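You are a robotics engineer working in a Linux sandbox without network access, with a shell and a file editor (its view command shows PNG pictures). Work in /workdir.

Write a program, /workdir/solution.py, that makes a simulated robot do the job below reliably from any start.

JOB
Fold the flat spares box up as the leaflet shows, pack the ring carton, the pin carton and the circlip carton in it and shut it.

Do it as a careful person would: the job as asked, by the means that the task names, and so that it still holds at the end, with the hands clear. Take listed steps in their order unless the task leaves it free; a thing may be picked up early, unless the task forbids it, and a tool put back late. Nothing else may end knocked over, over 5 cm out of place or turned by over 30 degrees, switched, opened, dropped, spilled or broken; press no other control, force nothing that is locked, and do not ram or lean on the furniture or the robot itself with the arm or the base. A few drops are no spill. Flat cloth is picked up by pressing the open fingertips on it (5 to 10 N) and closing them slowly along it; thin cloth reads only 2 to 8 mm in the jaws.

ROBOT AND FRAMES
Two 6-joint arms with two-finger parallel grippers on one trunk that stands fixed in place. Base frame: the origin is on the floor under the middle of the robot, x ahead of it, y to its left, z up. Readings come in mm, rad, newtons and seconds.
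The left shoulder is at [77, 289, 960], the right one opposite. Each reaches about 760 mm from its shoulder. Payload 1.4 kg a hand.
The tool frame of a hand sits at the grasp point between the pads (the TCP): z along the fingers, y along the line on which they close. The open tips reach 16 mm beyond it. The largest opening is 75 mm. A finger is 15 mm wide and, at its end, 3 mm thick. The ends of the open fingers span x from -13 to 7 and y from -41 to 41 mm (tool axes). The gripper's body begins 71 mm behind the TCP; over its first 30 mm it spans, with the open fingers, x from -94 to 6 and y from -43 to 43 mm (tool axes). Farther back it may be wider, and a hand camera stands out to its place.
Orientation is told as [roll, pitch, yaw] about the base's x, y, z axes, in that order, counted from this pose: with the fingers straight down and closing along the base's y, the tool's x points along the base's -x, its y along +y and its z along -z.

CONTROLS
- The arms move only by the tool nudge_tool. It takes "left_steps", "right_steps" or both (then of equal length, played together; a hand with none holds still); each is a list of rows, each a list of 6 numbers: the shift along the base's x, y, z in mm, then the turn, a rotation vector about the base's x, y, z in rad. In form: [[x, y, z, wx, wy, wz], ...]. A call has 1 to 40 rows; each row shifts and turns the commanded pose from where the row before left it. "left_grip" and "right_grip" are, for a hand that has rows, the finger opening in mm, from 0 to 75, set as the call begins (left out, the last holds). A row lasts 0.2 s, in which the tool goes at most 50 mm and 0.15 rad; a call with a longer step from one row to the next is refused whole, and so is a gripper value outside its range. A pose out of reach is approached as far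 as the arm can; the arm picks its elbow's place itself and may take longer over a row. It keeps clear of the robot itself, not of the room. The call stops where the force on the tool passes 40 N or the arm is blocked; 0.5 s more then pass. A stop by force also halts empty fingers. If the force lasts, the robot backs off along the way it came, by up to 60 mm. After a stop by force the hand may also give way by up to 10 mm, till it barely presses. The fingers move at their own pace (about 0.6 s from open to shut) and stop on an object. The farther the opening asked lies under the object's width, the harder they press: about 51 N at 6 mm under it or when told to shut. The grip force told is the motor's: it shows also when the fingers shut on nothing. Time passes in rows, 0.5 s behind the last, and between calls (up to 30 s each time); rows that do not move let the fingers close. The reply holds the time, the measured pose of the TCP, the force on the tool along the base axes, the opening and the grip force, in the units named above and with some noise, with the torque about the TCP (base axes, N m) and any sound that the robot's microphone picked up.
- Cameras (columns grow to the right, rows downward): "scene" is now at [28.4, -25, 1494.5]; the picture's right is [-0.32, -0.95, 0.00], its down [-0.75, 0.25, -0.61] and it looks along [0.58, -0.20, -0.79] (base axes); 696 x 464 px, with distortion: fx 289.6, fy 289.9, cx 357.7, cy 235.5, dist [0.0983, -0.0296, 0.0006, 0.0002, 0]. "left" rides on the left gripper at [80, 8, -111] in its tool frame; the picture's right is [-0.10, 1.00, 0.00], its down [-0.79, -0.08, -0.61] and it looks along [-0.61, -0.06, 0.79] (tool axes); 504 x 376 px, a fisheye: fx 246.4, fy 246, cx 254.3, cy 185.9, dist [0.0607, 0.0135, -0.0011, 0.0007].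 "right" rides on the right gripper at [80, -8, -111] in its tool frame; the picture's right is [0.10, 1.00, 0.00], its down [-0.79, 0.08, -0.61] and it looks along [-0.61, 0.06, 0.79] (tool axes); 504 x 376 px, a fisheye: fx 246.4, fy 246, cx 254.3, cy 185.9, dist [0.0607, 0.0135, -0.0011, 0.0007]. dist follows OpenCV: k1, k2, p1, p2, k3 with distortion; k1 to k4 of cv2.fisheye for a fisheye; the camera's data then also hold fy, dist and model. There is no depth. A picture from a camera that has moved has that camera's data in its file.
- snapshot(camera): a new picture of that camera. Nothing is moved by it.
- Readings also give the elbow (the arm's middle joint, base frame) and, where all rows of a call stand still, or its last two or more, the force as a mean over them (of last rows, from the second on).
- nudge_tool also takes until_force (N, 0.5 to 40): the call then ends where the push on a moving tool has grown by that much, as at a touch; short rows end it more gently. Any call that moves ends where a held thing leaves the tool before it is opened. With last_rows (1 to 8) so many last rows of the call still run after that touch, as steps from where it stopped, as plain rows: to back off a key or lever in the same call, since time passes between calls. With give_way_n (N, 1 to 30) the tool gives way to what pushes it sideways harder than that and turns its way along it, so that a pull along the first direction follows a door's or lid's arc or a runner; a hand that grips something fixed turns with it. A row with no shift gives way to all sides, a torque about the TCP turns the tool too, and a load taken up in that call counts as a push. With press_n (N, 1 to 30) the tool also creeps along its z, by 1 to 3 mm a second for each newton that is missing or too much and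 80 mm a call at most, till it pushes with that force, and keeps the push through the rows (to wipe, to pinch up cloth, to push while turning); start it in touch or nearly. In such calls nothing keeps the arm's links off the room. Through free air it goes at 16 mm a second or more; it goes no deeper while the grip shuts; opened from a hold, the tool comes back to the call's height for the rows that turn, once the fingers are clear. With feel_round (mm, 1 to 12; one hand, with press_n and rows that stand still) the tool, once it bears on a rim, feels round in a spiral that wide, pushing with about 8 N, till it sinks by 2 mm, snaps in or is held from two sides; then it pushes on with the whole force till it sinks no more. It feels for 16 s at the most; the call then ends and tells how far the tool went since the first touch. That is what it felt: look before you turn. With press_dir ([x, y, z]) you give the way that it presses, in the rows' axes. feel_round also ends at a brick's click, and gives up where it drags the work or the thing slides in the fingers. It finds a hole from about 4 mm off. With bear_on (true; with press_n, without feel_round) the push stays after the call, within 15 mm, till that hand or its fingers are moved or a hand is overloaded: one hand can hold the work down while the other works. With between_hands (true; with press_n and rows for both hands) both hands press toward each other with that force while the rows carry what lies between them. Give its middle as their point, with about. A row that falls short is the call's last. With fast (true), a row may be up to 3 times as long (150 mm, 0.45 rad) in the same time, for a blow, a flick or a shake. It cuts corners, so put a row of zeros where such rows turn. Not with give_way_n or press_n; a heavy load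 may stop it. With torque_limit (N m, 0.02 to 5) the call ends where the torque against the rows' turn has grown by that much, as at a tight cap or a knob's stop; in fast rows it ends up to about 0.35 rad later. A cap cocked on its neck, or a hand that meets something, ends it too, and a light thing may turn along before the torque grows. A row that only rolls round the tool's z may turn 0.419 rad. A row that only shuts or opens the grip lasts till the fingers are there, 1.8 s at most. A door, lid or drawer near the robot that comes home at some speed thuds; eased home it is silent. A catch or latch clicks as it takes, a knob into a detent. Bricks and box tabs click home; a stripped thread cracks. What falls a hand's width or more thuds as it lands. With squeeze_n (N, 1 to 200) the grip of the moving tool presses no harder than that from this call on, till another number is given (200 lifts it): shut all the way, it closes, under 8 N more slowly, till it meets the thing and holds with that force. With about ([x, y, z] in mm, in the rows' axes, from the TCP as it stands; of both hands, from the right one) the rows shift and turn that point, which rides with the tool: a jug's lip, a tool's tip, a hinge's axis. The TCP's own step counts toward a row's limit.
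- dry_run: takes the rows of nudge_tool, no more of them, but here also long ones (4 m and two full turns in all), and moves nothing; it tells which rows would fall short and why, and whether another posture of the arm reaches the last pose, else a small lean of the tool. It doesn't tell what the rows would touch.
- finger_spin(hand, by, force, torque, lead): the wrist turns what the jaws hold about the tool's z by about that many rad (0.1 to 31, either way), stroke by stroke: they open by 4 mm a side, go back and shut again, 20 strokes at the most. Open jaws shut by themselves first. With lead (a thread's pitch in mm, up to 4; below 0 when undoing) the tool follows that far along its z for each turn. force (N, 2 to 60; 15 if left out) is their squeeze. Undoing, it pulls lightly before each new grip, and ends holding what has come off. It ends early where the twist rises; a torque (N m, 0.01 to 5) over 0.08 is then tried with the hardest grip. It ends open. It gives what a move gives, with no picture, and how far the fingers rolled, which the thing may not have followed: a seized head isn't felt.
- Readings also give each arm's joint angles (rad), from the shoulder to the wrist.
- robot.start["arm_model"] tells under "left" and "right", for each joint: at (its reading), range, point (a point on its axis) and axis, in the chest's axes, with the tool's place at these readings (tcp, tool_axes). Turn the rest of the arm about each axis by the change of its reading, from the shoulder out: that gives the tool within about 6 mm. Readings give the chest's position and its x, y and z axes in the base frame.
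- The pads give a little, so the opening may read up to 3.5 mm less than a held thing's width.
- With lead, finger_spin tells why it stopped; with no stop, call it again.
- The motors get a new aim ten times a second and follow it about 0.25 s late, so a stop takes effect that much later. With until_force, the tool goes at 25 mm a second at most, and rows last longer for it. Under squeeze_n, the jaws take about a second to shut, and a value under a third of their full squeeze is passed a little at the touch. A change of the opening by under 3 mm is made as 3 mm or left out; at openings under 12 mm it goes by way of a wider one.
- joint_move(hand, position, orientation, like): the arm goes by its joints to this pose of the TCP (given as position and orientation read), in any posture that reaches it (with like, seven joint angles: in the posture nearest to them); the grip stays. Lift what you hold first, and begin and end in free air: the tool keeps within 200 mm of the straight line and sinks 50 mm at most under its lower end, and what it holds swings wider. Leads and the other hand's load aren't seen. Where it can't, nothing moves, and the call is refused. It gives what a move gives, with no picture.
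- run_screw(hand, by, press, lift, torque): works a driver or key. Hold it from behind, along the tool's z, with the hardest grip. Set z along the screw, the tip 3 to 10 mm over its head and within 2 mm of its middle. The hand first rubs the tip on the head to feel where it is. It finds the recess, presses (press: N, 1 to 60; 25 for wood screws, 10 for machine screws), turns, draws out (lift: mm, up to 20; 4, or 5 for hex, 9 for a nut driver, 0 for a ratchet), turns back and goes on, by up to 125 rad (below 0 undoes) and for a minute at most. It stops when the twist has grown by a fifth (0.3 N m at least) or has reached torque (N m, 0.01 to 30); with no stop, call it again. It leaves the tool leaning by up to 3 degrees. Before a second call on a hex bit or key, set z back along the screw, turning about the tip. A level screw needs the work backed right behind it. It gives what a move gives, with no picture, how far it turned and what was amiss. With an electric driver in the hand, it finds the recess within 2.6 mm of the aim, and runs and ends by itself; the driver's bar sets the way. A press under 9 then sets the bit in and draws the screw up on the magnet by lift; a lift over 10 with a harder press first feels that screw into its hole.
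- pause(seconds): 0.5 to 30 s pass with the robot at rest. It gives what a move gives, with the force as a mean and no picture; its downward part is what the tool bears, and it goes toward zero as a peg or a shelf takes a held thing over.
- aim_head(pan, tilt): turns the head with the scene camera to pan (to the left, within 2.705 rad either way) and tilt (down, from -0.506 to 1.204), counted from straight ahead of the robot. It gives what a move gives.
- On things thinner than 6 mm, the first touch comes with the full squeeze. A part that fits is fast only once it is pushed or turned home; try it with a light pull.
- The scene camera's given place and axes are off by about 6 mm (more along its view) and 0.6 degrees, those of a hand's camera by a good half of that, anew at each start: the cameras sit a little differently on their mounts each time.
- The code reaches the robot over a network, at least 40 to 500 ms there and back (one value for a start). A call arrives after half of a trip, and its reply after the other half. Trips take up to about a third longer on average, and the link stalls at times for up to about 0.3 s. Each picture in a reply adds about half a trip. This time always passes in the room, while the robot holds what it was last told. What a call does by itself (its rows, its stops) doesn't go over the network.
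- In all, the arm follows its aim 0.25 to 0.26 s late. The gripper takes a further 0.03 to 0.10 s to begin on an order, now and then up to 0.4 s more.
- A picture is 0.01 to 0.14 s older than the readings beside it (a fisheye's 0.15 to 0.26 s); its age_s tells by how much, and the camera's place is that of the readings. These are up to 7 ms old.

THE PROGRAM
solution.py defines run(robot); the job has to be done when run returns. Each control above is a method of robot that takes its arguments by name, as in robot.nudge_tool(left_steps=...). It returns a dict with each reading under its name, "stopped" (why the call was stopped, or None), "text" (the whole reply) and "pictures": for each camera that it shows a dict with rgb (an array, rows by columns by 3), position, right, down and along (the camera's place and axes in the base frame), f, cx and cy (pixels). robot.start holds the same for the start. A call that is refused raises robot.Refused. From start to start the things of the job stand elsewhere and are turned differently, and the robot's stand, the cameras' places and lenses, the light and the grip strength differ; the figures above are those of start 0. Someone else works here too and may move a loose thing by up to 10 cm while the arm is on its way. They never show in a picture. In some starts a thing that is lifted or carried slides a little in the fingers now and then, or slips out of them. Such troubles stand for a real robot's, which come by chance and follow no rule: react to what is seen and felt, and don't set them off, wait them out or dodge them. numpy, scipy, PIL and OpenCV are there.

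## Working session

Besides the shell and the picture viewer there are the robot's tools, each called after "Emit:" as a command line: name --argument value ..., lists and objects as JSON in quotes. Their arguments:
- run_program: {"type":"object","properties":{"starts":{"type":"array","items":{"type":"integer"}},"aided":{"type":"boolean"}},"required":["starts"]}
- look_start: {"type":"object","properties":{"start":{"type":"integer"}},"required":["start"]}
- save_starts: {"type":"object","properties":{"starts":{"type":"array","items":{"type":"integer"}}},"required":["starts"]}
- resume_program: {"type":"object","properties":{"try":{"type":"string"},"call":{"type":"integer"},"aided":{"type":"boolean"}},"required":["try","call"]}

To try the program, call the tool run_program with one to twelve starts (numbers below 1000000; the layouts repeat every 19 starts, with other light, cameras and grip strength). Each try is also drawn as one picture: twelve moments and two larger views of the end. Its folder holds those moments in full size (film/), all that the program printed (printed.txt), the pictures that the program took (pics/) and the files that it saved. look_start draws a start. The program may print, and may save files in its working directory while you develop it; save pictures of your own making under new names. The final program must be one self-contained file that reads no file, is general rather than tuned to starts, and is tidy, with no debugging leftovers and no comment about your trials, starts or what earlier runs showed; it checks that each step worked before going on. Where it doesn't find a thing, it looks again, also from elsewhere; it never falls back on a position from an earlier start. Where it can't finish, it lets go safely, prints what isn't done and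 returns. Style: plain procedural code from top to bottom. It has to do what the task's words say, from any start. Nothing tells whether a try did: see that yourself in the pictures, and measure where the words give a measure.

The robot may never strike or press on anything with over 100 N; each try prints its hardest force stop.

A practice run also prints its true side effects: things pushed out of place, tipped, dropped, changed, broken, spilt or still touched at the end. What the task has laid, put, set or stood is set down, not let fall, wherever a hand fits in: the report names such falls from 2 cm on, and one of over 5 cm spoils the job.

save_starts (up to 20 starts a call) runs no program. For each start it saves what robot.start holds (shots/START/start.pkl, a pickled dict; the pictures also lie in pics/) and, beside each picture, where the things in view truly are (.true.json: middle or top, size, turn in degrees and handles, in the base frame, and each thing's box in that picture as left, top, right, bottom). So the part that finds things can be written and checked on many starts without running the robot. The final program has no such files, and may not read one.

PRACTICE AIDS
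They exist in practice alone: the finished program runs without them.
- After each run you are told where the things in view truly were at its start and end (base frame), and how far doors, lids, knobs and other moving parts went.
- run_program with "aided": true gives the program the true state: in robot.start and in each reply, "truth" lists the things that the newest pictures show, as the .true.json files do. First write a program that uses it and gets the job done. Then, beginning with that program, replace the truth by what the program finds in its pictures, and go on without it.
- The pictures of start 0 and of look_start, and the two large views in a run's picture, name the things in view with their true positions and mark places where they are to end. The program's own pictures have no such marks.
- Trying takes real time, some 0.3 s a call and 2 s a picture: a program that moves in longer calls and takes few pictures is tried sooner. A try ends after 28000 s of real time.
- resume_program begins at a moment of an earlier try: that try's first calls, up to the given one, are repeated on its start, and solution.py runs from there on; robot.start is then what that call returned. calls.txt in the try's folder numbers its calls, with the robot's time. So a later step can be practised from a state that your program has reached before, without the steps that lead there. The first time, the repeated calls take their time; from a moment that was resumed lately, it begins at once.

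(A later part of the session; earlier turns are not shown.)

```bash
cd /workdir && cat src/f_plan.py src/e_survey.py
```

```text
# ---------------------------------------------------------------- keeping clear

FINGER_BALLS = np.array([[x, y, z, r] for xs, y, z, r in (
    ((-4, 3), 1.4, 13, 3), ((-8.5, -2.5, 3.5), 1.9, 7, 3.5), ((-13.5, -5.5, 3), 3, 0, 4.5),
    ((-20.5, -9, 2.5), 4.2, -9, 5.5), ((-28, -13, 2), 5.8, -20, 7), ((-39.5, -19.5, 0.5), 8.3, -34, 9.5),
    ((-63, -42, -21, -1.5), 12, -51, 13)) for x in xs])
BODY_BALLS = np.array([[x, y, -79, 18] for x in (-78, -52, -26, -1) for y in (-31, 0, 31)]
                      + [[-44, 0, z, 36] for z in (-115, -150, -180)]
                      + [[88, 0, -122, 32], [50, 0, -120, 13], [22, 0, -120, 16]])
# Rows: the joint at which a link begins, a share of its length, the radius, and a shift along the wrist's axis.
LINK_BALLS = np.array([[3, 1, 32, 85], [3, 1, 33, 45], [3, 0.5, 42, 0], [3, 0, 45, 0], [2, 0.85, 42, 0],
                       [2, 0.65, 45, 0], [2, 0.45, 50, 0], [2, 0.22, 60, 0], [2, 0, 68, 0], [1, 0.7, 48, 0],
                       [1, 0.45, 48, 0]])
RADII = np.concatenate([FINGER_BALLS[:, 3], FINGER_BALLS[:, 3], BODY_BALLS[:, 3], LINK_BALLS[:, 2]])
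FINGER_SIDE = np.repeat([1, -1, 0], [len(FINGER_BALLS)] * 2 + [len(BODY_BALLS) + len(LINK_BALLS)])
NEAR_TIP = np.concatenate([FINGER_BALLS[:, 2] > -12] * 2 + [np.zeros(len(BODY_BALLS) + len(LINK_BALLS), bool)])
CAMERA_BALL = 2 * len(FINGER_BALLS) + len(BODY_BALLS) - 3
COARSE = ~NEAR_TIP | (RADII == 4.5)
SHELF_MIDDLE, SHELF_HALF = np.array([0.0, 0.0, 852.0]), np.array([168.0, 425.0, 28.0])


def turned(rot, points):
    return np.einsum("...ij,nj->...ni", rot, points)


def arm_balls(hand, q, position, rot, opening):
    """Middles of the balls that cover a hand at these poses, and its arm."""
    fingers = [(FINGER_BALLS[:, :3] + [0, opening / 2, 0]) * [1, side, 1] for side in (1, -1)]
    points, axes = chain(hand, q)[2:]
    first, share = LINK_BALLS[:, 0].astype(int), LINK_BALLS[:, 1:2]
    links = points[..., first, :] * (1 - share) + points[..., first + 1, :] * share + axes[..., 4:5, :] * LINK_BALLS[:, 3:]
    return np.concatenate([position[..., None, :] + turned(rot, np.vstack(fingers + [BODY_BALLS[:, :3]])), links], -2)


def present_balls(job, hand):
    arm = job.arms[hand]
    return arm_balls(hand, arm.q, *tool_pose(job, hand), arm.opening)


def table_height(job):
    return job.x[2] - HALF_CARD


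def shelf_gaps(balls):
    gaps = np.linalg.norm(np.maximum(np.abs(balls - SHELF_MIDDLE) - SHELF_HALF, 0), axis=-1) - RADII - 6
    gaps[..., -2:] = np.inf
    return gaps


def room_gaps(job, balls):
    """Each ball's distance from the table, the robot's shelf, the leaflet and the loose cartons."""
    gaps = np.minimum(shelf_gaps(balls) + RADII, job.leaflet[1] - balls @ job.leaflet[0])
    for middle, radius in job.obstacles.values():
        gaps = np.minimum(gaps, np.linalg.norm(balls - middle, axis=-1) - radius)
    own_arm = np.linalg.norm(balls[..., -6:, :] - balls[..., CAMERA_BALL, None, :], axis=-1) - RADII[-6:]
    gaps[..., CAMERA_BALL] = np.minimum(gaps[..., CAMERA_BALL], own_arm.min(-1, initial=999))
    return np.minimum(gaps, np.where(NEAR_TIP, np.inf, balls[..., 2] - table_height(job))) - RADII


def card_gaps(poses, balls, touched=(), touching=NEAR_TIP):
    """Each ball's distance from the box. Balls marked in touching may meet the touched and the flat panels."""
    gaps = np.full(balls.shape[:-1], np.inf)
    near = balls[..., :-len(LINK_BALLS) + 5, :]
    part = gaps[..., :near.shape[-2]]
    for panel, pose in zip(PANELS, poses):
        distance = panel_distance(panel, pose, near)
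        if panel.name in touched:
            distance = np.where(touching[:near.shape[-2]], np.inf, distance)
        elif pose[1][2, 2] > 0.998:
            distance = np.where(NEAR_TIP[:near.shape[-2]], np.inf, distance)
        np.minimum(part, distance, out=part)
    return gaps - RADII


def arms_gap(balls, others):
    """Least distance of each set of balls from the sets of the other arm."""
    a = balls[..., COARSE, :].astype(np.float32)
    b = others[..., COARSE, :].reshape(-1, 3).astype(np.float32)
    squares = (a * a).sum(-1)[..., None] + (b * b).sum(-1) - 2 * a @ b.T
    gaps = np.sqrt(np.maximum(squares, 0)) - np.resize(RADII[COARSE], len(b)).astype(np.float32)
    return (gaps.min(-1) - RADII[COARSE]).min(-1)


def present_panels(job):
    return panel_poses(box_pose(job.x), job.x[FOLDS])


def crowding(gap, least, ample):
    """A cost that is 0 for an ample gap, 1 for the least that will do, and soon far more below it."""
    short = np.maximum(ample - gap, 0) / (ample - least)
    return short ** 2 + 30 * np.maximum(short - 1, 0)


def aimed_balls(hand, q, forces, opening):
    """The balls where the motors aim while they push, which the robot keeps clear of itself, and the joints' room."""
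    aims = q + push_offset(hand, q, forces)
    return arm_balls(hand, aims, *chain(hand, aims)[:2], opening), np.minimum(aims - JOINT_LOW, JOINT_HIGH - aims).min(-1)


def path_costs(job, hand, positions, rots, opening, stages, forces, touched=(), touching=NEAR_TIP):
    """Rates candidate paths (first axis). stages has the panels' poses at each step (second axis)."""
    q, room = motor_joints(job, hand, positions, rots)
    costs = crowding(room.min(1), 0.06, 0.35) + 40 * (np.abs(np.diff(q, axis=1)) > 1.2).any((1, 2))
    keep = np.flatnonzero(costs < 6)
    balls = arm_balls(hand, q[keep], positions[keep], rots[keep], opening)
    gaps = room_gaps(job, balls)
    for k, poses in enumerate(stages):
        gaps[:, k] = np.minimum(gaps[:, k], card_gaps(poses, balls[:, k], touched, touching))
    costs = costs[keep] + crowding((gaps / np.where(FINGER_SIDE != 0, 1.0, 2.0)).min((1, 2), initial=99), 3, 10)
    keep, balls, costs = keep[costs < 8], balls[costs < 8], costs[costs < 8]
    aimed, room = aimed_balls(hand, q[keep], np.broadcast_to(forces, positions.shape)[keep], opening)
    costs += crowding(room.min(1), 0.03, 0.12) + crowding(shelf_gaps(aimed).min((1, 2), initial=99), 6, 22)
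    costs += crowding(MOST_LEAD - np.linalg.norm(aimed[..., 0, :] - balls[..., 0, :], axis=-1).max(1, initial=0), 0, 25)
    costs += job.variety * job.random.random(len(costs))
    return SimpleNamespace(keep=keep, costs=costs, balls=balls, aimed=aimed)


def hand_gaps(job, hand, q, opening, poses):
    """The balls of a free hand at these joint positions, and its clearance at each."""
    position, rot = true_chain(job, hand, q, 0.0)[:2]
    balls = arm_balls(hand, q, position, rot, opening)
    gaps = np.minimum(room_gaps(job, balls), card_gaps(poses, balls)).min(1)
    gaps = np.minimum(gaps, (balls[:, NEAR_TIP, 2].min(1) - table_height(job) - 6))
    other = job.arms[OTHER[hand]]
    aimed = aimed_balls(OTHER[hand], other.aim, np.zeros(3), other.opening)[0]
    return balls, np.minimum(gaps, arms_gap(balls, np.array([present_balls(job, OTHER[hand]), aimed])) - 12)


def random_step(job, hand, q):
    """Joint positions near q, more often higher up and nearer to where the hand parks."""
    random = job.random
    position, rot = true_chain(job, hand, q, 0.0)[:2]
    home = motor_joints(job, hand, *park_pose(hand))[0]
    way = (EZ * random.uniform(0.2, 1) + unit((ARM_BASE[hand] - position) * [1, 1, 0]) * random.uniform(0, 0.7)
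           + random.normal(0, 0.35, 3) * [1, 1, 0])
    step, room = motor_joints(job, hand, position + random.uniform(20, 110) * way, rot)
    if room < 0.03 or random.random() < 0.3:
        step = q + (home - q) * random.uniform(0, 0.5, 6) + random.normal(0, 0.08, 6) - [0, 0.1, 0, 0, 0, 0]
    return np.clip(step, JOINT_LOW + [0.05, 0.05, 0.45, 0.05, 0.05, 0.05], JOINT_HIGH - 0.05)


def find_route(job, hand, goal, opening):
    """Joint positions through which the hand gets clear of everything to the joints goal."""
    start, poses = job.arms[hand].q, present_panels(job)
    ends, end_gaps = hand_gaps(job, hand, np.array([start, goal]), opening, poses)

    def clear(a, b, slack):
        balls, gaps = hand_gaps(job, hand, np.linspace(a, b, int(np.abs(b - a).max() / 0.04) + 2), opening, poses)
        need = np.linalg.norm(balls[:, None] - ends, axis=-1).max(-1) * 0.2 + np.minimum(end_gaps, 15) - 3
        return (gaps >= np.minimum(need.min(1), 18) - slack).all()

    trees, route = ([[start]], [[goal]]), [start, goal]
    for attempt in range(1200):
        slack = attempt / 100
        if attempt == 0 and clear(start, goal, slack):
            break
        tree, other = trees[attempt % 2], trees[1 - attempt % 2]
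        branch = tree[job.random.integers(len(tree))]
        step = random_step(job, hand, branch[-1])
        if clear(branch[-1], step, slack):
            tree.append(branch + [step])
            meeting = other[job.random.integers(len(other) // 2, len(other))]
            if clear(step, meeting[-1], slack):
                route = (tree[-1] + meeting[::-1])[::1 - 2 * (attempt % 2)]
                break
    else:
        raise Failed(f"no clear way was found for the {hand} hand")
    short = [0]
    while short[-1] < len(route) - 1:
        short.append(next((k for k in range(len(route) - 1, short[-1] + 1, -1)
                           if clear(route[short[-1]], route[k], slack)), short[-1] + 1))
    return [route[k] for k in short]


def travel(job, hand, pose, grip=None, speed=1.0):
    """Takes a free hand to a pose by a clear route."""
    goal, room = motor_joints(job, hand, *pose)
    if room < -0.03:
        raise Failed(f"the {hand} hand cannot reach where it is needed")
    opening = job.arms[hand].opening
    route = find_route(job, hand, goal, opening if grip is None else max(grip, opening))
    fine = np.concatenate([np.linspace(a, b, 30) for a, b in zip(route, route[1:])])
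    tips = chain(hand, fine)[0]
    length = np.r_[0, np.cumsum(np.maximum(np.abs(np.diff(fine, axis=0)).max(1) / 0.1,
                                           np.linalg.norm(np.diff(tips, axis=0), axis=1) / 34) + 1e-6)] / speed
    share = np.sin(np.linspace(0, 1.25, int(length[-1] * 1.2) + 3)[1:]) / np.sin(1.25)
    q = np.stack([np.interp(share * length[-1], length, fine[:, j]) for j in range(6)], 1)
    if follow(job, {hand: true_chain(job, hand, q, 0.0)[:2]}, {hand: grip}, free=True):
        raise Failed(f"the {hand} hand met something on its way")


def stand_off(job, hand, distance=30.0):
    """Draws a hand back from what it touches."""
    position, rot = tool_pose(job, hand)
    job.arms[hand].holds = None
    for way in (EZ - 0.6 * rot[:, 2], EZ + unit((ARM_BASE[hand] - position) * [1, 1, 0]), -rot[:, 2]):
        goal = (position + distance * unit(way), rot)
        if motor_joints(job, hand, *goal)[1] > 0:
            break
    follow(job, {hand: line((position, rot), goal, 12)}, free=True)


def park(job, hand):
    if job.arms[hand].holds is not None:
        stand_off(job, hand)
    if np.linalg.norm(tool_pose(job, hand)[0] - park_pose(hand)[0]) > 40:
        travel(job, hand, park_pose(hand))


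# ---------------------------------------------------------------- holding the box down

HOLD_FORCE = 16.0
HOLD_SPOTS = {"floor": grid_points([-64, -32, 0, 32, 64], [-40, 0, 40], [HALF_CARD]),
              "lid": grid_points([-50, -25, 0, 25, 50], [140, 165, 190, 215], [HALF_CARD])}


def claw_points(opening, sides=(1, -1)):
    """Points along the edges of the fingers' ends."""
    z = np.r_[np.arange(16, 6, -0.5), np.arange(6, -26, -1.5)]
    back, front, thick = (np.interp(-z, -FINGER[:, 0], FINGER[:, k]) for k in (1, 2, 3))
    edges = [np.stack([x, y, z], 1) for x in (back, front) for y in (0 * thick, thick)]
    edges += [np.array([[x, y, 16] for x in np.linspace(-5, 6, 12) for y in (0, 1.25, 2.5)])]
    return np.vstack([(np.vstack(edges) + [0, opening / 2, 0]) * [1, side, 1] for side in sides])


def lowest_point(rot, opening=0.0):
    """The tool's point that is lowest at each of these rotations."""
    points = claw_points(opening)
    points = points[points[:, 2] == 16]
    return points[turned(rot, points)[..., 2].argmin(-1)]


def hold_choices(job, hand, spots, stages):
    """Ways in which the hand could press on the spots (box frame) while the box goes through stages."""
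    point = in_box(job, spots)
    toward = bearing(hand, point.mean(0))
    twist, lean, sideways = grid_points([-1.5, -1, -0.5, 0, 0.5, 1, 1.5], [0, 0.2, 0.4, 0.55, 0.7, 0.85],
                                        [-0.5, -0.25, 0, 0.25, 0.5]).T
    rots = hand_rotation(toward + twist, np.hypot(lean, sideways), toward + np.arctan2(sideways, lean))
    positions = point[:, None] - np.einsum("nij,nj->ni", rots, lowest_point(rots))
    spot, pick = np.divmod(np.arange(len(spots) * len(rots)), len(rots))
    rated = path_costs(job, hand, positions.reshape(-1, 1, 3), rots[pick][:, None], 0, stages[:1], -HOLD_FORCE * EZ)
    spot, pick = spot[rated.keep], pick[rated.keep]
    choices = SimpleNamespace(spots=spots[spot], rots=rots[pick], balls=rated.balls[:, 0], aimed=rated.aimed[:, 0],
                              costs=rated.costs + 0.4 + 0.5 * np.hypot(lean, sideways)[pick] ** 2
                              + 0.03 * twist[pick] ** 2)
    arm = job.arms[hand]
    if arm.holds is not None and np.linalg.norm(spots - arm.holds, axis=1).min() < 1:
        present = dict(spots=arm.holds, rots=np.zeros((3, 3)), balls=present_balls(job, hand), costs=job.variety,
                       aimed=aimed_balls(hand, arm.aim, np.zeros(3), 0)[0])
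        for key, value in present.items():
            setattr(choices, key, np.concatenate([getattr(choices, key), [value]]))
    gaps = np.min([card_gaps(poses, choices.balls).min(-1, initial=99) for poses in stages], 0)
    choices.costs += crowding(gaps, 4, 14)
    return choices


def hold_strain(job, spots, support, points, forces):
    """How near the supporting panel, held at each of the spots, comes to tipping or turning under forces at points."""
    box = box_pose(job.x)
    points, forces = local(box, points), forces @ box[1]
    down = HOLD_FORCE - forces[:, 2]
    centres = (HOLD_FORCE * spots[:, None] - forces[:, 2:] * points + forces * points[:, 2:]) / down[:, None]
    twists = np.cross(points - spots[:, None], forces)[..., 2] / down
    return (crowding(-outside(PANELS[INDEX[support]], centres).max(1), 5, 45)
            + 0.5 * (np.abs(twists).max(1) / 20) ** 2)


def best_few(rated, count):
    """Indices into rated of its cheapest candidates whose hands lie well apart."""
    costs, picks = rated.costs.copy(), []
    body = rated.balls[:, rated.balls.shape[1] // 2, [CAMERA_BALL, CAMERA_BALL - 1]].reshape(len(costs), 6)
    while len(picks) < count and len(costs) and costs.min() < 10:
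        picks.append(costs.argmin())
        costs[np.linalg.norm(body - body[picks[-1]], axis=1) < 75] = np.inf
    return picks


def pair_up(job, options, support, stages):
    """Picks the best of the working hand's options that leaves the other hand a way to hold the support down."""
    choices, best = {}, None
    for option in sorted(options, key=lambda o: o.cost):
        if best and option.cost >= best.total:
            break
        helper = OTHER[option.hand]
        if helper not in choices:
            choices[helper] = hold_choices(job, helper, HOLD_SPOTS[support], stages)
        holds = choices[helper]
        if len(holds.costs) == 0:
            continue
        costs = holds.costs + hold_strain(job, holds.spots, support, option.points, option.forces)
        order = np.argsort(costs)[:600]
        costs = costs[order] + crowding(arms_gap(holds.balls[order], option.balls), 15, 50)
        order, costs = order[np.argsort(costs)[:150]], np.sort(costs)[:150]
        costs += crowding(arms_gap(holds.aimed[order], option.aimed), 3, 18)
        option.total = option.cost + costs.min()
        pick = order[costs.argmin()]
        option.spot, option.hold_rot = holds.spots[pick], holds.rots[pick]
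        if best is None or option.total < best.total:
            best = option
    if best is None or best.total > 14:
        raise Failed("the hands cannot both get at the box")
    return best


def press_down(job, hand, spot, rot):
    """Holds the box down with the shut fingers of one hand."""
    tip = lowest_point(rot)
    if job.arms[hand].holds is not None:
        stand_off(job, hand)
    travel(job, hand, at_tip(in_box(job, spot) + 22 * EZ, rot, tip), 0)
    path = line(tool_pose(job, hand), at_tip(in_box(job, spot), rot, tip), tip=tip, rows=3)
    path = joined(path, *[(path[0][-1:], path[1][-1:])] * 3)
    job.arms[hand].holds = spot
    if follow(job, {hand: path}, pushes={hand: -HOLD_FORCE * np.array([0, 0, 0.1, 0.3, 0.65, 1])[:, None] * EZ}):
        raise Failed(f"the {hand} hand could not hold the box down")
    job.arms[hand].hold_aim = job.arms[hand].aim.copy()


def take_hold(job, plan):
    """Puts the helping hand where the plan wants it, if it is not there yet."""
    helper = OTHER[plan.hand]
    if job.arms[plan.hand].holds is not None:
        stand_off(job, plan.hand)
    if plan.hold_rot.any():
        pose = at_tip(in_box(job, plan.spot), plan.hold_rot)
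        balls = arm_balls(helper, motor_joints(job, helper, *pose)[0], *pose, 0)
        if arms_gap(balls, present_balls(job, plan.hand)) < 45:
            park(job, plan.hand)
        press_down(job, helper, plan.spot, plan.hold_rot)


# ---------------------------------------------------------------- finding the blank

def in_box(job, point):
    return place(box_pose(job.x), point)


def box_heading(job, way):
    """Base-frame heading of a level direction of the box frame."""
    return job.x[5] + np.arctan2(way[1], way[0])


def look(job, name):
    """Takes a picture and corrects the filter by the box's edges in it."""
    view = new_view(job, name, take_picture(job, name))
    fit = fit_box(job, view)
    view.good = fit.count >= 25 and fit.share > 0.5
    if view.good:
        absorb_fit(job, fit)
    view.fit = fit
    return view


def aim_head(job, point):
    pan = np.arctan2(point[1], point[0])
    take_reply(job, job.robot.aim_head(pan=float(pan), tilt=1.0))


def locate_blank(job):
    swing(job, {hand: park_pose(hand) for hand in HANDS}, {hand: 75 for hand in HANDS})
    for pan in (0.2, -0.3, 0.7):
        aim_head(job, [1, np.tan(pan)])
        view = new_view(job, "scene", take_picture(job, "scene"))
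        score, x, y, yaw = find_blank(job, view)
        if score < 0.5:
            continue
        job.x[[0, 1, 5]] = x, y, wrap(yaw)
        loosen(job, shift=12)
        fit = fit_box(job, view)
        if fit.share > 0.6:
            absorb_fit(job, fit)
            return
    raise Failed("the flat box was not found")


def view_pose(job, hand, target, distance, heading, lean, lean_heading):
    """The hand's pose from which its camera sees target just clear of the fingertips."""
    rot = hand_rotation(heading, lean, lean_heading)
    eye, axes = camera_mount(job, hand)
    return np.asarray(target) - rot @ (eye + distance * unit(axes @ [0, -0.2, 1])), rot


def calibrate(job, hand):
    """Looks at the flat blank from several postures, which shows the arm's and the camera's errors."""
    middle = in_box(job, [0, 30, 0])
    toward = bearing(hand, middle)
    fingers = 0
    for twist, sideways, distance in ((0, 0, 300), (0.9, 0.3, 260), (-0.9, -0.3, 260), (0, 0, 235)):
        for lean in np.arange(0, 1.0, 0.1):
            tilt = np.hypot(lean, sideways)
            pose = view_pose(job, hand, middle, distance, toward + twist, tilt, toward + np.arctan2(sideways, lean))
            pose[0][2] = max(pose[0][2], job.x[2] + 75)
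            if motor_joints(job, hand, *pose)[1] > 0.12:
                swing(job, {hand: pose}, rest=1)
                picture = take_picture(job, hand)
                if fingers < 2:
                    fingers += fit_fingers(job, hand, picture)
                fit = fit_box(job, new_view(job, hand, picture))
                if fit.share > 0.6:
                    absorb_fit(job, fit)
                break
    swing(job, {hand: park_pose(hand)})


def survey(job):
    locate_blank(job)
    for hand in HANDS:
        calibrate(job, hand)
```

```bash
cd /workdir && cat src/g_fold.py dev/common.py dev/x4.py
```

```text
# ---------------------------------------------------------------- bending creases

VERBOSE = True
CREASE_MOMENT = 0.92  # N mm for each mm of crease, while it yields
WIDE = 75.0
KEPT_SHARE = 0.58     # of the angle at which a crease is held for some seconds


def crease_moment(name):
    panel = PANELS[INDEX[name]]
    on_crease = panel.corners[np.abs((panel.corners - panel.point[:2]) @ panel.way[:2]) < 0.1]
    return CREASE_MOMENT * np.linalg.norm(on_crease[0] - on_crease[-1])


def lever(name, spot):
    """Distance on the flat blank from a crease to a spot."""
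    panel = PANELS[INDEX[name]]
    return (spot - panel.point[:2]) @ panel.way[:2]


def folded(job, angles):
    """The panels' poses with some creases at other angles. Keys are panel names."""
    folds = job.x[FOLDS].copy()
    for name, angle in angles.items():
        folds[INDEX[name] - 1] = angle
    return panel_poses(box_pose(job.x), folds)


def tool_choices(toward, tilts, leans, twists, sift=True):
    """Rotations whose fingertips tilt toward a heading and lean across it (degrees)."""
    tilt, lean, twist = grid_points(tilts, leans, twists).T * DEG
    rots = spin(2, toward) @ spin(1, -tilt) @ spin(0, lean) @ spin(2, twist) @ DOWN
    return rots[rots[:, 2, 2] < -0.62] if sift else rots


def heading_of(way):
    return np.arctan2(way[1], way[0])


def through(job, hand, points, rot, tip, forces=None, brace=None, **options):
    """Takes the tool's point tip through points, one for each row, while the holding hand bears the forces brace."""
    points = np.asarray(points, float)
    path = (points - rot @ tip, np.repeat(rot[None], len(points), 0))
    helper, beside = job.arms[OTHER[hand]], {}
    if brace is not None and helper.holds is not None:
        level = np.asarray(brace) * [-0.6, -0.6, 0]
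        beside[OTHER[hand]] = helper.hold_aim + push_offset(OTHER[hand], helper.q, level[:, None])[:, 0]
    if follow(job, {hand: path}, pushes=None if forces is None else {hand: np.asarray(forces)}, beside=beside, **options):
        raise Failed(f"the {hand} hand was stopped at the box")


def between(table, at):
    """Rows of a table at fractional indices."""
    return np.stack([np.interp(at, np.arange(len(table)), column) for column in table.T], -1)


def push_along(job, plan, track, stride, most, stray):
    """Pushes a panel along a track, a stride (mm) at a time, and harder (by most N at most) while the finger trails.

    The track has points of the plan's tip, the forces there and the panel's normals. It ends where the finger
    is more than stray off the track. Returns the index reached and the last force.
    """
    fine = np.linspace(0, len(track.points) - 1, 400)
    points = between(track.points, fine)
    length = np.r_[0, np.cumsum(np.linalg.norm(np.diff(points, axis=0), axis=1))]
    at, extra, steer, stalls = 0, 0.0, np.zeros(3), 0
    for _ in range(int(length[-1] / stride) + 8):
        goal = min(np.searchsorted(length, length[at] + stride), len(fine) - 1)
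        rows = np.linspace(fine[at], fine[goal], 5)[1:]
        forces = between(track.forces, rows) + extra * between(track.normals, rows) + steer
        through(job, plan.hand, between(track.points, rows), plan.rot, plan.tip, forces, forces)
        here = tip_place(job, plan.hand, plan.tip)
        before, at = at, np.linalg.norm(points - here, axis=1).argmin()
        if VERBOSE: print('      %.0f/%.0f of %.0f off' % (length[at], length[goal], length[-1]), (here - points[at]) @ box_pose(job.x)[1], 'extra %.1f' % extra, trs())
        stalled = length[at] < length[before] + 1
        stalls = stalls + (stalled and (extra >= most or length[at] > length[-1] - 5))
        if np.linalg.norm(here - points[at]) > stray or length[at] > length[-1] - 1.5 or stalls > 1:
            break
        extra = np.clip(extra + 0.13 * (length[goal] - length[at] - 1) + 0.6 * stalled, -1, most)
        steer = np.clip(steer + track.steering * (points[at] - here), -2, 2)
    return fine[at], forces[-1]


def pad_foot(rots, inward):
    """For open fingers, the outer of which stands on the table: the tool's point at the foot of its pad."""
    sides = -np.sign(rots[:, :, 1] @ inward)
    points = np.einsum("nij,nkj->nki", rots, claw_points(WIDE, [1]) * np.stack([1 + 0 * sides, sides, 1 + 0 * sides], 1)[:, None])
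    heights = points[..., 2] - points[..., 2].min(1, keepdims=True)
    rows = np.arange(len(rots))
    pick = np.where(heights <= 2.5, points @ inward, -np.inf).argmax(1)
    return np.einsum("nji,nj->ni", rots, points[rows, pick] - heights[rows, pick, None] * EZ)


def lift_arc(job, lift, spot, angles):
    """The track of an edge's lower corner through angles of its crease, with the stages and the ways out."""
    angles = np.asarray(angles, float)
    stages = [folded(job, {lift.crease: angle}) for angle in angles]
    points = np.array([place(poses[INDEX[lift.panel]], [*spot, -HALF_CARD]) for poses in stages])
    axes = np.array([poses[INDEX[lift.crease]][1] for poses in stages])
    ways, normals = axes @ PANELS[INDEX[lift.crease]].way, axes[..., 2]
    need = crease_moment(lift.crease) / lever(lift.crease, spot)
    bending = need * np.interp(angles - angles[0], [0, 0.2, 0.6], [0, 1, 1.15])
    thrust = 2.5 + (1.9 + 0.3 * min(job.variety, 2)) * need + 0 * angles
    if points[0, 2] > table_height(job) + 3.5:
        thrust = np.interp(angles, [0.4, 1.0], [1.5 + 0.9 * need, 1.0 + 0.2 * need])
    return SimpleNamespace(stages=stages, points=points, ways=ways, normals=normals, steering=0.0,
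                           depth=np.clip(points[0, 2] - table_height(job), 0, 11),
                           forces=bending[:, None] * normals - thrust[:, None] * ways)


def plan_lift(job, lift):
    options = []
    for spot in lift.spots:
        arc = lift_arc(job, lift, spot, fold(job, lift.crease) + lift.rise * np.array([0, 0, 0.35, 0.7, 1]))
        stages, points, ways, forces = arc.stages, arc.points - arc.depth * EZ, arc.ways, arc.forces
        points[0], forces[0] = points[0] + 10 * ways[0] + 20 * EZ, 0
        askew = np.repeat([0, -10, 10], 88) * DEG
        choices = np.concatenate([tool_choices(heading_of(-ways[0]) + a, [6, 9, 14, 20], np.arange(-45, 46, 9), [90, 270], False)
                                  for a in askew[::88]])
        tips = pad_foot(choices, -ways[0])
        rots = np.repeat(choices[:, None], len(points), 1)
        positions = points - np.einsum("nkij,nj->nki", rots, tips)
        for hand in HANDS:
            rated = path_costs(job, hand, positions, rots, WIDE, stages, forces, [lift.panel])
            rated.costs += (0.3 * (askew[rated.keep] != 0) + 2 * (1 + choices[rated.keep, 2, 2])
                            + 5 * np.abs(choices[rated.keep, 2, 1]))
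            options += [SimpleNamespace(hand=hand, cost=rated.costs[i], balls=rated.balls[i], aimed=rated.aimed[i],
                                        rot=choices[rated.keep[i]], tip=tips[rated.keep[i]], at=spot,
                                        points=points[1:], forces=forces[1:]) for i in best_few(rated, 5)]
    return pair_up(job, options, lift.support, stages[1:])


def touch_down(job, hand, point, rot, tip):
    """Lowers a fingertip at a point of the table till it sinks no more. Returns whether it met anything."""
    through(job, hand, [point + up * EZ for up in (13, 8, 4, 1, -2)], rot, tip, rest=1)
    for depth in (6, 10, 14):
        before = tip_place(job, hand, tip)[2]
        through(job, hand, [point - (depth - 2) * EZ, point - depth * EZ], rot, tip)
        if VERBOSE: print('      down', depth, (tip_place(job, hand, tip) - point) @ box_pose(job.x)[1])
        if before - tip_place(job, hand, tip)[2] < 1.0 and tip_place(job, hand, tip)[2] > point[2] - depth + 4:
            return True
    return False


def meet_edge(job, plan, arc):
    """Sets the outer fingertip down beside an edge and slides it home. Returns where it is, from the edge."""
    hand, rot, tip = plan.hand, plan.rot, plan.tip
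    foot, out = arc.points[0] - arc.depth * EZ, unit(arc.ways[0] * [1, 1, 0])
    if arc.depth > 10:
        through(job, hand, [foot + 8 * out + up * EZ for up in (14, 6, 2, 0)], rot, tip)
        on_table = False
    else:
        on_table = touch_down(job, hand, foot + 6 * out, rot, tip)
    here = tip_place(job, hand, tip)
    share = np.linspace(0, 1, 11)[1:, None]
    goal = np.r_[foot[:2], here[2] if on_table else max(here[2], foot[2] - 9)]
    forces = np.minimum(1.6 * share, 1) * (arc.forces[0] if on_table else -2.5 * out)
    down = np.interp(share, [0, 0.5, 1], [2.5, 2.5, 0.5] if arc.depth < 3.5 else [1.5, 0.5, -0.5]) * EZ * on_table
    through(job, hand, here + np.minimum(1.6 * share, 1) * (goal - here), rot, tip, forces - down, forces)
    print('      slid', on_table, (tip_place(job, hand, tip) - foot) @ box_pose(job.x)[1])
    miss = tip_place(job, hand, tip) - arc.points[0]
    return miss - max(miss @ out - 2, 0) * out


def lift_edge(job, lift):
    """Pushes the pad of an open finger against a low edge and carries it up by friction."""
    plan = plan_lift(job, lift)
    describe(job, plan)
    hand, rot, tip = plan.hand, plan.rot, plan.tip
    take_hold(job, plan)
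    arc = lift_arc(job, lift, plan.at, [fold(job, lift.crease)])
    travel(job, hand, at_tip(arc.points[0] + 8 * unit(arc.ways[0] * [1, 1, 0]) + 20 * EZ, rot, tip), WIDE)
    glance(job, hand)
    angles = fold(job, lift.crease) + lift.rise * np.linspace(0, 1, 13)
    arc = lift_arc(job, lift, plan.at, angles)
    arc.points = arc.points + meet_edge(job, plan, arc)
    reached, force = push_along(job, plan, arc, 10 if arc.depth < 3.5 else 15, 2.5, 6)
    take_reply(job, job.robot.pause(seconds=2))
    back = between(arc.points, reached * np.array([1, 0.9, 0.75, 0.6]))
    out = unit(arc.ways[0] * [1, 1, 0])
    leaving = [*back[:2], back[2] + 2 * out, back[3] + 9 * out, back[3] + 12 * out + 12 * EZ, back[3] + 12 * out + 28 * EZ]
    fading = np.outer([0.55, 0.25, 0, 0, 0, 0], force)
    through(job, hand, leaving, rot, tip, fading, fading, free=True)
    expect(job, lift.crease, max(angles[0], 0.6 * np.interp(reached, np.arange(13), angles) - 0.12), 8 * DEG)
    glance(job, hand)


def touch_positions(rots, points, edge_point, outward, push, depth):
    """Tool positions at which the finger (its points) reaches depth past a panel's edge and just touches it,
    and how far from its end it touches."""
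    along = np.cross(outward, push)
    axis = rots[..., 2] - (rots[..., 2] @ along)[:, None] * along
    inward = np.where((axis @ push < 0)[:, None], unit(axis), -outward)
    sideways = np.cross(along, -inward)
    cloud = turned(rots, points)
    deep, lead = np.einsum("cnj,cj->cn", cloud, inward), np.einsum("cnj,cj->cn", cloud, sideways)
    deepest = deep.max(1)
    counted = deep > deepest[:, None] - depth
    lead = np.where(counted, lead, -np.inf)
    near = np.exp((lead - lead.max(1, keepdims=True)) / 0.7)
    middle = (near * (cloud @ along)).sum(1) / near.sum(1)
    short = deepest - (near * deep).sum(1) / near.sum(1)
    return (edge_point + inward * (depth - deepest)[:, None] - sideways * (lead.max(1) + HALF_CARD)[:, None]
            - along * middle[:, None]), short


def stroke_stages(job, stroke, count):
    """The panels' poses at even steps of a stroke, and the size of its push at each."""
    angles = np.array([list(key.values()) for key in stroke.keys])
    length = np.r_[0, np.cumsum(np.abs(np.diff(angles, axis=0)).max(1) + 1e-6)]
    steps = np.linspace(0, length[-1], count)
    stages = [folded(job, {name: np.interp(s, length, angles[:, k]) for k, name in enumerate(stroke.keys[0])})
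              for s in steps]
    return stages, np.interp(steps, length, stroke.pushes)


def stroke_path(job, stroke, spot, rots, points, stages, sizes):
    """Tool positions and forces (candidate, stage) of a push on a panel."""
    positions, forces, shorts = [], [], []
    for poses, size in zip(stages, sizes):
        origin, axes = poses[INDEX[stroke.panel]]
        outward, push = axes @ stroke.outward, axes[:, 2]
        position, short = touch_positions(rots, points, place((origin, axes), [*spot, 0]), outward, push, stroke.depth)
        low = position[:, 2] + turned(rots, points[points[:, 2] == 16])[..., 2].min(1) - table_height(job)
        positions.append(position + np.maximum(4 - low, 0)[:, None] * EZ)
        slant = -(rots[..., 2] @ push) / np.maximum(-(rots[..., 2] @ outward) - 0.15, 0.01)
        forces.append(size * (push - np.clip(slant + 0.3, 0, stroke.thrust)[:, None] * outward))
        shorts.append(short)
    return np.stack(positions, 1), np.stack(forces, 1), np.stack(shorts, 1)


def entry_shift(stroke, stages, rots):
    """From where the finger first touches to where it waits, clear of the panel."""
    push = stages[0][INDEX[stroke.panel]][1][:, 2]
    across = push - (rots[..., 2] @ push)[..., None] * rots[..., 2]
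    return -9 * unit(across * [1, 1, 0])


def plan_stroke(job, stroke):
    stages, sizes = stroke_stages(job, stroke, 5)
    normals = np.array([poses[INDEX[stroke.panel]][1][:, 2] for poses in stages])
    choices = tool_choices(heading_of(normals.sum(0)), np.arange(-42, 43, 14), np.arange(-42, 43, 14), np.arange(0, 360, 30))
    points = claw_points(0)[::3]
    options = []
    for spot in stroke.spots:
        contacts = np.array([place(poses[INDEX[stroke.panel]], [*spot, 0]) for poses in stages])
        for hand in HANDS:
            near = choices[motor_joints(job, hand, contacts[2] - choices @ TIP, choices)[1] > -0.15]
            if len(near) == 0:
                continue
            positions, forces, shorts = stroke_path(job, stroke, spot, near, points, stages, sizes)
            waiting = positions[:, :1] + entry_shift(stroke, stages, near)[:, None] + 25 * EZ
            rated = path_costs(job, hand, np.concatenate([waiting, positions], 1),
                               np.repeat(near[:, None], len(stages) + 1, 1), 0, stages[:1] + stages,
                               np.concatenate([0 * waiting, forces], 1), [stroke.panel], FINGER_SIDE != 0)
            near, positions, forces = near[rated.keep], positions[rated.keep], forces[rated.keep]
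            reach = np.linalg.norm(positions + (near @ TIP)[:, None] - contacts, axis=-1)
            rated.costs += (1.5 * (1 + near[:, 2, 2]) + 0.12 * ((reach / stroke.depth - 1) ** 2).sum(1)
                            + 2 * np.maximum(-(near[:, :, 2] @ normals[:2].T) - 0.85, 0).sum(1)
                            + stroke.by_tip * shorts[rated.keep, :2].mean(1) / stroke.depth)
            options += [SimpleNamespace(hand=hand, cost=rated.costs[i], balls=rated.balls[i], aimed=rated.aimed[i],
                                        rot=near[i], tip=np.zeros(3), at=spot, points=contacts, forces=forces[i])
                        for i in best_few(rated, 6)]
    return pair_up(job, options, stroke.support, stages)


def play_stroke(job, stroke):
    """Pushes a panel round with the shut fingers, holds it till the crease has set, and lets it come back."""
    plan = plan_stroke(job, stroke)
    describe(job, plan)
    hand, rot = plan.hand, plan.rot
    take_hold(job, plan)
    for last in (False, True):
        stages, sizes = stroke_stages(job, stroke, 20)
        positions, forces, _ = (a[0] for a in stroke_path(job, stroke, plan.at, rot[None], claw_points(0), stages, sizes))
        waiting = positions[0] + entry_shift(stroke, stages, rot)
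        if not last:
            travel(job, hand, (waiting + 25 * EZ, rot), 0)
            glance(job, hand)
    normals = np.array([poses[INDEX[stroke.panel]][1][:, 2] for poses in stages])
    forces *= np.minimum(np.arange(1, len(stages) + 1) / 3, 1)[:, None]
    through(job, hand, [waiting + 22 * EZ, waiting + 12 * EZ, waiting + 4 * EZ, waiting, positions[0]], rot, plan.tip)
    track = SimpleNamespace(points=positions, forces=forces, normals=normals, steering=0.08)
    reached, force = push_along(job, plan, track, stroke.stride, stroke.extra, 14)
    take_reply(job, job.robot.pause(seconds=4))
    print('      held', trs())
    back = np.linspace(reached, stroke.back * reached, 10)[1:]
    fading = (force @ between(normals, reached)) * np.linspace(0.7, -0.3, len(back)).clip(0)
    leaving = between(positions, back[-1]) - 5 * between(normals, back[-1]) * [1, 1, 0]
    fading = np.vstack([fading[:, None] * between(normals, back), np.zeros((3, 3))])
    through(job, hand, [*between(positions, back), leaving, leaving + 12 * EZ, leaving + 26 * EZ], rot, plan.tip,
            fading, fading, free=True)
    glance(job, hand)


def roll_track(job, stages, sizes, u):
    """The track on which a fingertip curls the inner front wall over."""
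    poses = [stage[INDEX["inner"]] for stage in stages]
    normals = np.array([pose[1][:, 2] for pose in poses])
    points = np.array([place(pose, [u, -158, -HALF_CARD]) for pose in poses])
    back = np.clip(normals @ box_pose(job.x)[1][:, 1], 0, 1)[:, None]
    return SimpleNamespace(points=points - normals * back * (2.5 + 3 * back ** 4), normals=normals,
                           forces=sizes[:, None] * normals, steering=0.1)


def roll_front(job, stroke):
    """Curls the inner front wall over with one finger of the open hand."""
    inward = box_pose(job.x)[1][:, 1]
    stages, sizes = stroke_stages(job, stroke, 6)
    choices = tool_choices(heading_of(inward), [0], np.arange(-45, 46, 7.5), [90, 270], False)
    tips = lowest_point(choices) * [1, 0, 1] + np.sign(choices[:, :, 1] @ inward)[:, None] * EY * stroke.opening / 2
    tips[np.abs(choices[:, 2, 0]) < 0.01, 0] = TIP[0]
    options = []
    for u in (0, -12, 12):
        track = roll_track(job, stages, sizes, u)
        rots = np.repeat(choices[:, None], len(stages), 1)
        positions = track.points - np.einsum("nkij,nj->nki", rots, tips)
        for hand in HANDS:
            rated = path_costs(job, hand, positions, rots, stroke.opening, stages, track.forces, ["inner", "rim"], FINGER_SIDE != 0)
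            rated.costs += 3 * (1 + choices[rated.keep, 2, 2]) + 0.01 * abs(u)
            options += [SimpleNamespace(hand=hand, cost=rated.costs[i], balls=rated.balls[i], aimed=rated.aimed[i],
                                        rot=choices[rated.keep[i]], tip=tips[rated.keep[i]], at=u,
                                        points=track.points, forces=track.forces) for i in best_few(rated, 5)]
    plan = pair_up(job, options, "floor", stages)
    describe(job, plan)
    hand, rot, tip = plan.hand, plan.rot, plan.tip
    take_hold(job, plan)
    travel(job, hand, at_tip(plan.points[0] - 14 * inward + 20 * EZ, rot, tip), stroke.opening)
    glance(job, hand)
    track = roll_track(job, *stroke_stages(job, stroke, 30), plan.at)
    through(job, hand, [track.points[0] - a * inward + b * EZ for a, b in ((14, 10), (12, 0), (5, 0), (0, 0))], rot, tip)
    push_along(job, plan, track, 14, 4, 16)
    return plan


def tipbox(job,h,T=TIP): return local(box_pose(job.x),tip_place(job,h,T))
def tr(name): return DEV.truth.get(TRUE_NAMES[SHORT.index(name)],{}).get('now',np.nan)
def tb(): return DEV.truth['flat spares box']['centre']+[DEV.truth['flat spares box']['yaw'],DEV.truth['flat spares box']['tilt']]
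def wait(job,s): take_reply(job,job.robot.pause(seconds=s))
def cheat(job):
    for n,k in zip(TRUE_NAMES,PANELS[1:]):
        t=DEV.truth.get(n,{}).get('now')
        if t is not None: expect(job,k.name,t*DEG,1*DEG)
def trs(): return ' '.join('%s %.0f'%(k,tr(k)) for k in SHORT if abs(tr(k))>1.5)+(' TILT %.0f'%tb()[4] if 'flat spares box' in DEV.truth and tb()[4]>1 else '')
def glance(job,hand):
    pic=take_picture(job,hand); cheat(job); loosen(job,2.5); v=new_view(job,hand,pic); fit=fit_box(job,v)
    if fit.count>=25 and fit.share>.5: absorb_fit(job,fit)
    cheat(job); b=tb() if 'flat spares box' in DEV.truth else [0]*5
    print('%4d %s %.2f/%d box %.0f %.0f %.1f y%.1f (%.0f %.0f y%.0f)'%(DEV.calls,hand[0],fit.share,fit.count,*job.x[:3],job.x[5]/DEG,b[0],b[1],b[3]),trs())
def describe(job,p):
    if p is None: print('   no plan'); return
    B=box_pose(job.x)[1]
    print('   plan',p.hand,'cost %.2f total %.2f'%(p.cost,p.total),'at',p.at,'z',(B.T@p.rot[:,2]*100).round(),'x',(B.T@p.rot[:,0]*100).round(),'hold',p.spot[:2],(B.T@p.hold_rot[:,2]*100).round())
def known(job):
    job.leaflet=(unit([1,0,-.25]),unit([1,0,-.25])@[job.x[0]+250,0,740]); job.random=np.random.default_rng(0); job.variety=0
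    for c,n,kw,r in DEV.log+[(0,0,0,job.robot.start)]:
        for t in r.get('truth',[]) or []:
            if 'carton' in t['name'] and t['name'] not in job.obstacles: job.obstacles[t['name']]=(np.array(t['centre']),np.hypot(*t['size'][:2])/2)
def raise_side(job,s):
    name='side'+TAG[s]; spots=[np.array([s*144.6,v]) for v in (0,-45,45)]; job.variety=0
    for k in range(7):
        now=fold(job,name)
        if now>76*DEG: return
        try:
            if now<28*DEG: lift_edge(job,SimpleNamespace(crease=name,panel=name,spots=spots,rise=(36 if now<4*DEG else 68)*DEG,support='floor'))
            else: play_stroke(job,SimpleNamespace(panel=name,keys=[{name:now},{name:140*DEG}],pushes=[3,3.4],spots=spots,outward=s*EX,depth=11,by_tip=0,stride=18,thrust=1,extra=3,back=.25,support='floor'))
        except Failed as e:
            print('FAILED',e); [stand_off(job,h) for h in HANDS]; glance(job,'right')
        if fold(job,name)<now+3*DEG: job.variety+=1
    raise Failed('side')
def sides(job):
    known(job)
    for s in (-1,1): raise_side(job,s)
def ears(job):
    for end,sv in (('front',-1),('back',1)):
        for s in (-1,1):
            name=end+' ear'+TAG[s]; wall='side'+TAG[s]; top=132*DEG
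            for k in range(2):
                w=fold(job,wall); now=fold(job,name)
                keys=[{name:now,wall:w},{name:now+20*DEG,wall:max(w,88*DEG) if now<40*DEG else w},{name:max(90*DEG,now+25*DEG),wall:w},{name:top,wall:w-5*DEG}]
                play_stroke(job,SimpleNamespace(panel=name,keys=keys,pushes=[.9]*4,spots=[np.array([s*141,sv*(68.3+46)])],outward=s*EX,depth=27,by_tip=3,stride=24,thrust=0,extra=1.2,back=.3,support='floor'))
                if fold(job,name)>65*DEG: break
                top+=10*DEG
DEV_STEPS=[('survey',survey),('sides',sides),('ears',ears)]
def restand(job):
    for s in (-1,1):
        name='side'+TAG[s]; now=fold(job,name)
        play_stroke(job,SimpleNamespace(panel=name,keys=[{name:now},{name:92*DEG}],pushes=[1,1.5],spots=[np.array([s*144.6,v]) for v in (0,-30,30)],outward=s*EX,depth=11,by_tip=0,stride=24,thrust=0,extra=1,back=.25,support='floor'))
def frontlift(job):
    spots=[np.array([u,-170.6]) for u in (0,-15,15)]
    for k in range(4):
        now=fold(job,'front')
        if now>30*DEG: return
        lift_edge(job,SimpleNamespace(crease='front',panel='inner',spots=spots,rise=(36 if now<4*DEG else 55)*DEG,support='floor'))
def snap(job,*names):
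    for n in names: take_picture(job,n)
def roll(job):
    f=fold(job,'front'); K=lambda a,b,c:dict(front=a*DEG,rim=b*DEG,inner=c*DEG)
    plan=roll_front(job,SimpleNamespace(keys=[K(f/DEG,0,0),K(90,6,5),K(92,30,20),K(90,60,35),K(88,80,50)],pushes=[.5,2.3,4.5,5,5],opening=66))
    snap(job,'left','right','scene'); job.plan=plan
DEV_STEPS+=[('restand',restand),('frontlift',frontlift),('roll',roll)]
```

View /workdir/start0/pics/000_scene.png

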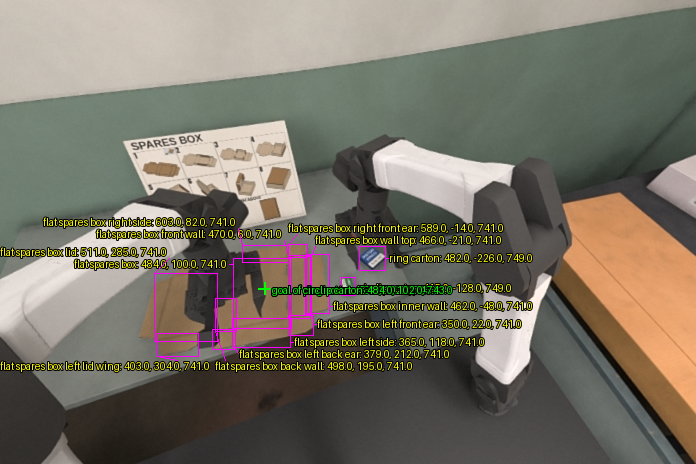

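```bash
cd /workdir && ls -t pics | head -40; ls runs | tail -20; cat src/z_dev.py; cat build.py p
```

```text
m1.png
tops.png
026_start13
026_start2
026_start4
026_start6
027_start4
028_start2
028_start4
028_start6
029_start2
030_start2
031_start11
031_start4
031_start6
032_start11
032_start4
033_start4
034_start11
034_start4
035_start4
036_start4
# ---------------------------------------------------------------- DEV HARNESS
import pickle, copy, base64, time, traceback
np.set_printoptions(precision=1, suppress=True, linewidth=200)
DEV = SimpleNamespace(calls=0, log=[], truth={}, views=[], npic=0)


_out = open('out.txt', 'w')
_print = print


def print(*a, **k):
    _print(*a, file=_out, flush=True)


class Proxy:
    def __init__(self, robot):
        self._r = robot
        self.start = robot.start
        self.Refused = robot.Refused

    def __getattr__(self, name):
        f = getattr(self._r, name)

        def call(**kw):
            DEV.calls += 1
            r = f(**kw)
            if name == 'snapshot':
                DEV.truth = {}
            for t in r.get('truth', []) or []:
                DEV.truth[t['name'].replace('flat spares box ', '')] = t
            DEV.log.append((DEV.calls, name, kw, {k: v for k, v in r.items() if k != 'pictures'}))
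            if name != 'snapshot':
                extra = [l for l in r['text'].split('\n') if not l.startswith(('clock', 'left_', 'right_', 'chest', 'head pan', 'left joints', 'right joints', 'stops so far'))]
                if extra:
                    print('   [%d]' % DEV.calls, ' | '.join(extra)[:260])
            return r
        return call


TRUE_NAMES = ['left side', 'left front ear', 'left back ear', 'right side', 'right front ear', 'right back ear', 'front wall', 'wall top', 'inner wall', 'back wall', 'lid', 'lid flap', 'left lid wing', 'right lid wing']
SHORT = ['s-', 'fe-', 'be-', 's+', 'fe+', 'be+', 'fr', 'rim', 'in', 'bk', 'lid', 'flp', 'w-', 'w+']


def frozen(job):
    return {k: copy.deepcopy(v) for k, v in vars(job).items() if k not in ('robot', 'reply')}


def show(job, label=''):
    t = DEV.truth
    s = '%4d %-14s' % (DEV.calls, label)
    s += ' box %.0f %.0f %.1f y%.1f' % (*job.x[:3], job.x[5] / DEG)
    if 'flat spares box' in t:
        b = t['flat spares box']
        s += ' (%.0f %.0f %.0f y%.0f t%.0f)' % (*b['centre'], b['yaw'], b['tilt'])
    for n, k, a in zip(TRUE_NAMES, SHORT, job.x[FOLDS] / DEG):
        tr = t.get(n, {}).get('now')
        if abs(a) > 1 or (tr and abs(tr) > 1):
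            s += ' %s %.0f' % (k, a) + ('/%.0f' % tr if tr is not None else '')
    print(s)


_new_view = new_view


def new_view(job, name, picture):
    ok, buf = cv2.imencode('.png', picture['rgb'])
    DEV.views.append((DEV.calls, name, {k: v for k, v in picture.items() if k != 'rgb'}, buf, frozen(job), dict(DEV.truth)))
    return _new_view(job, name, picture)


def ckpt(job, label):
    pickle.dump((DEV.calls, frozen(job)), open('ckpt_%s.pkl' % label, 'wb'))
    print('--- %s at call %d, clock %.0f' % (label, DEV.calls, job.reply.get('clock', 0)))


def dev_job(robot):
    robot = Proxy(robot)
    if RESUME is None:
        return new_job(robot), None
    label, blob = RESUME
    DEV.calls, state = pickle.loads(base64.b64decode(blob))
    return SimpleNamespace(robot=robot, reply=robot.start, **state), label


def run(robot):
    job, label = dev_job(robot)
    try:
        for name, step in DEV_STEPS:
            if label is not None and name != label:
                continue
            label = None
            ckpt(job, name)
            step(job)
        ckpt(job, 'end')
    except Exception:
        print(traceback.format_exc(limit=-4))
    finally:
        pickle.dump((DEV.log, DEV.views), open('log.pkl', 'wb'))
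#!/usr/bin/env python3
"""build.py EXPERIMENT [RUN LABEL]: joins src/*.py and a dev script into solution.py"""
import sys,glob,base64,pickle
parts=[f for f in sorted(glob.glob('/workdir/src/[a-y]_*.py'))]
s=''.join(open(f).read() for f in parts)
if sys.argv[1]!='final':
    res='None'
    if len(sys.argv)>2:
        d=sorted(glob.glob('/workdir/runs/'+(sys.argv[2] if '_' in sys.argv[2] else '%03d_*'%int(sys.argv[2]))))[0]
        b=open(f'{d}/ckpt_{sys.argv[3]}.pkl','rb').read()
        res=repr((sys.argv[4] if len(sys.argv)>4 else sys.argv[3],base64.b64encode(b).decode())); print('resume',d.split('/')[-1],'call',pickle.loads(b)[0])
    s+='\n\nRESUME = '+res+'\n'+open('/workdir/src/z_dev.py').read()+open('/workdir/dev/common.py').read()+'\n\n'+open(f'/workdir/dev/{sys.argv[1]}.py').read()
open('/workdir/solution.py','w').write(s.rstrip()+'\n')
compile(s,'solution.py','exec')
#!/bin/bash
n=${1:-$(ls /workdir/runs | tail -1 | cut -c1-3)}
for d in /workdir/runs/${n}*; do echo "== $(basename $d)"; grep -v '^$' $d/out.txt | grep -E "${3:-.}" | cut -c1-${2:-230}; done
```

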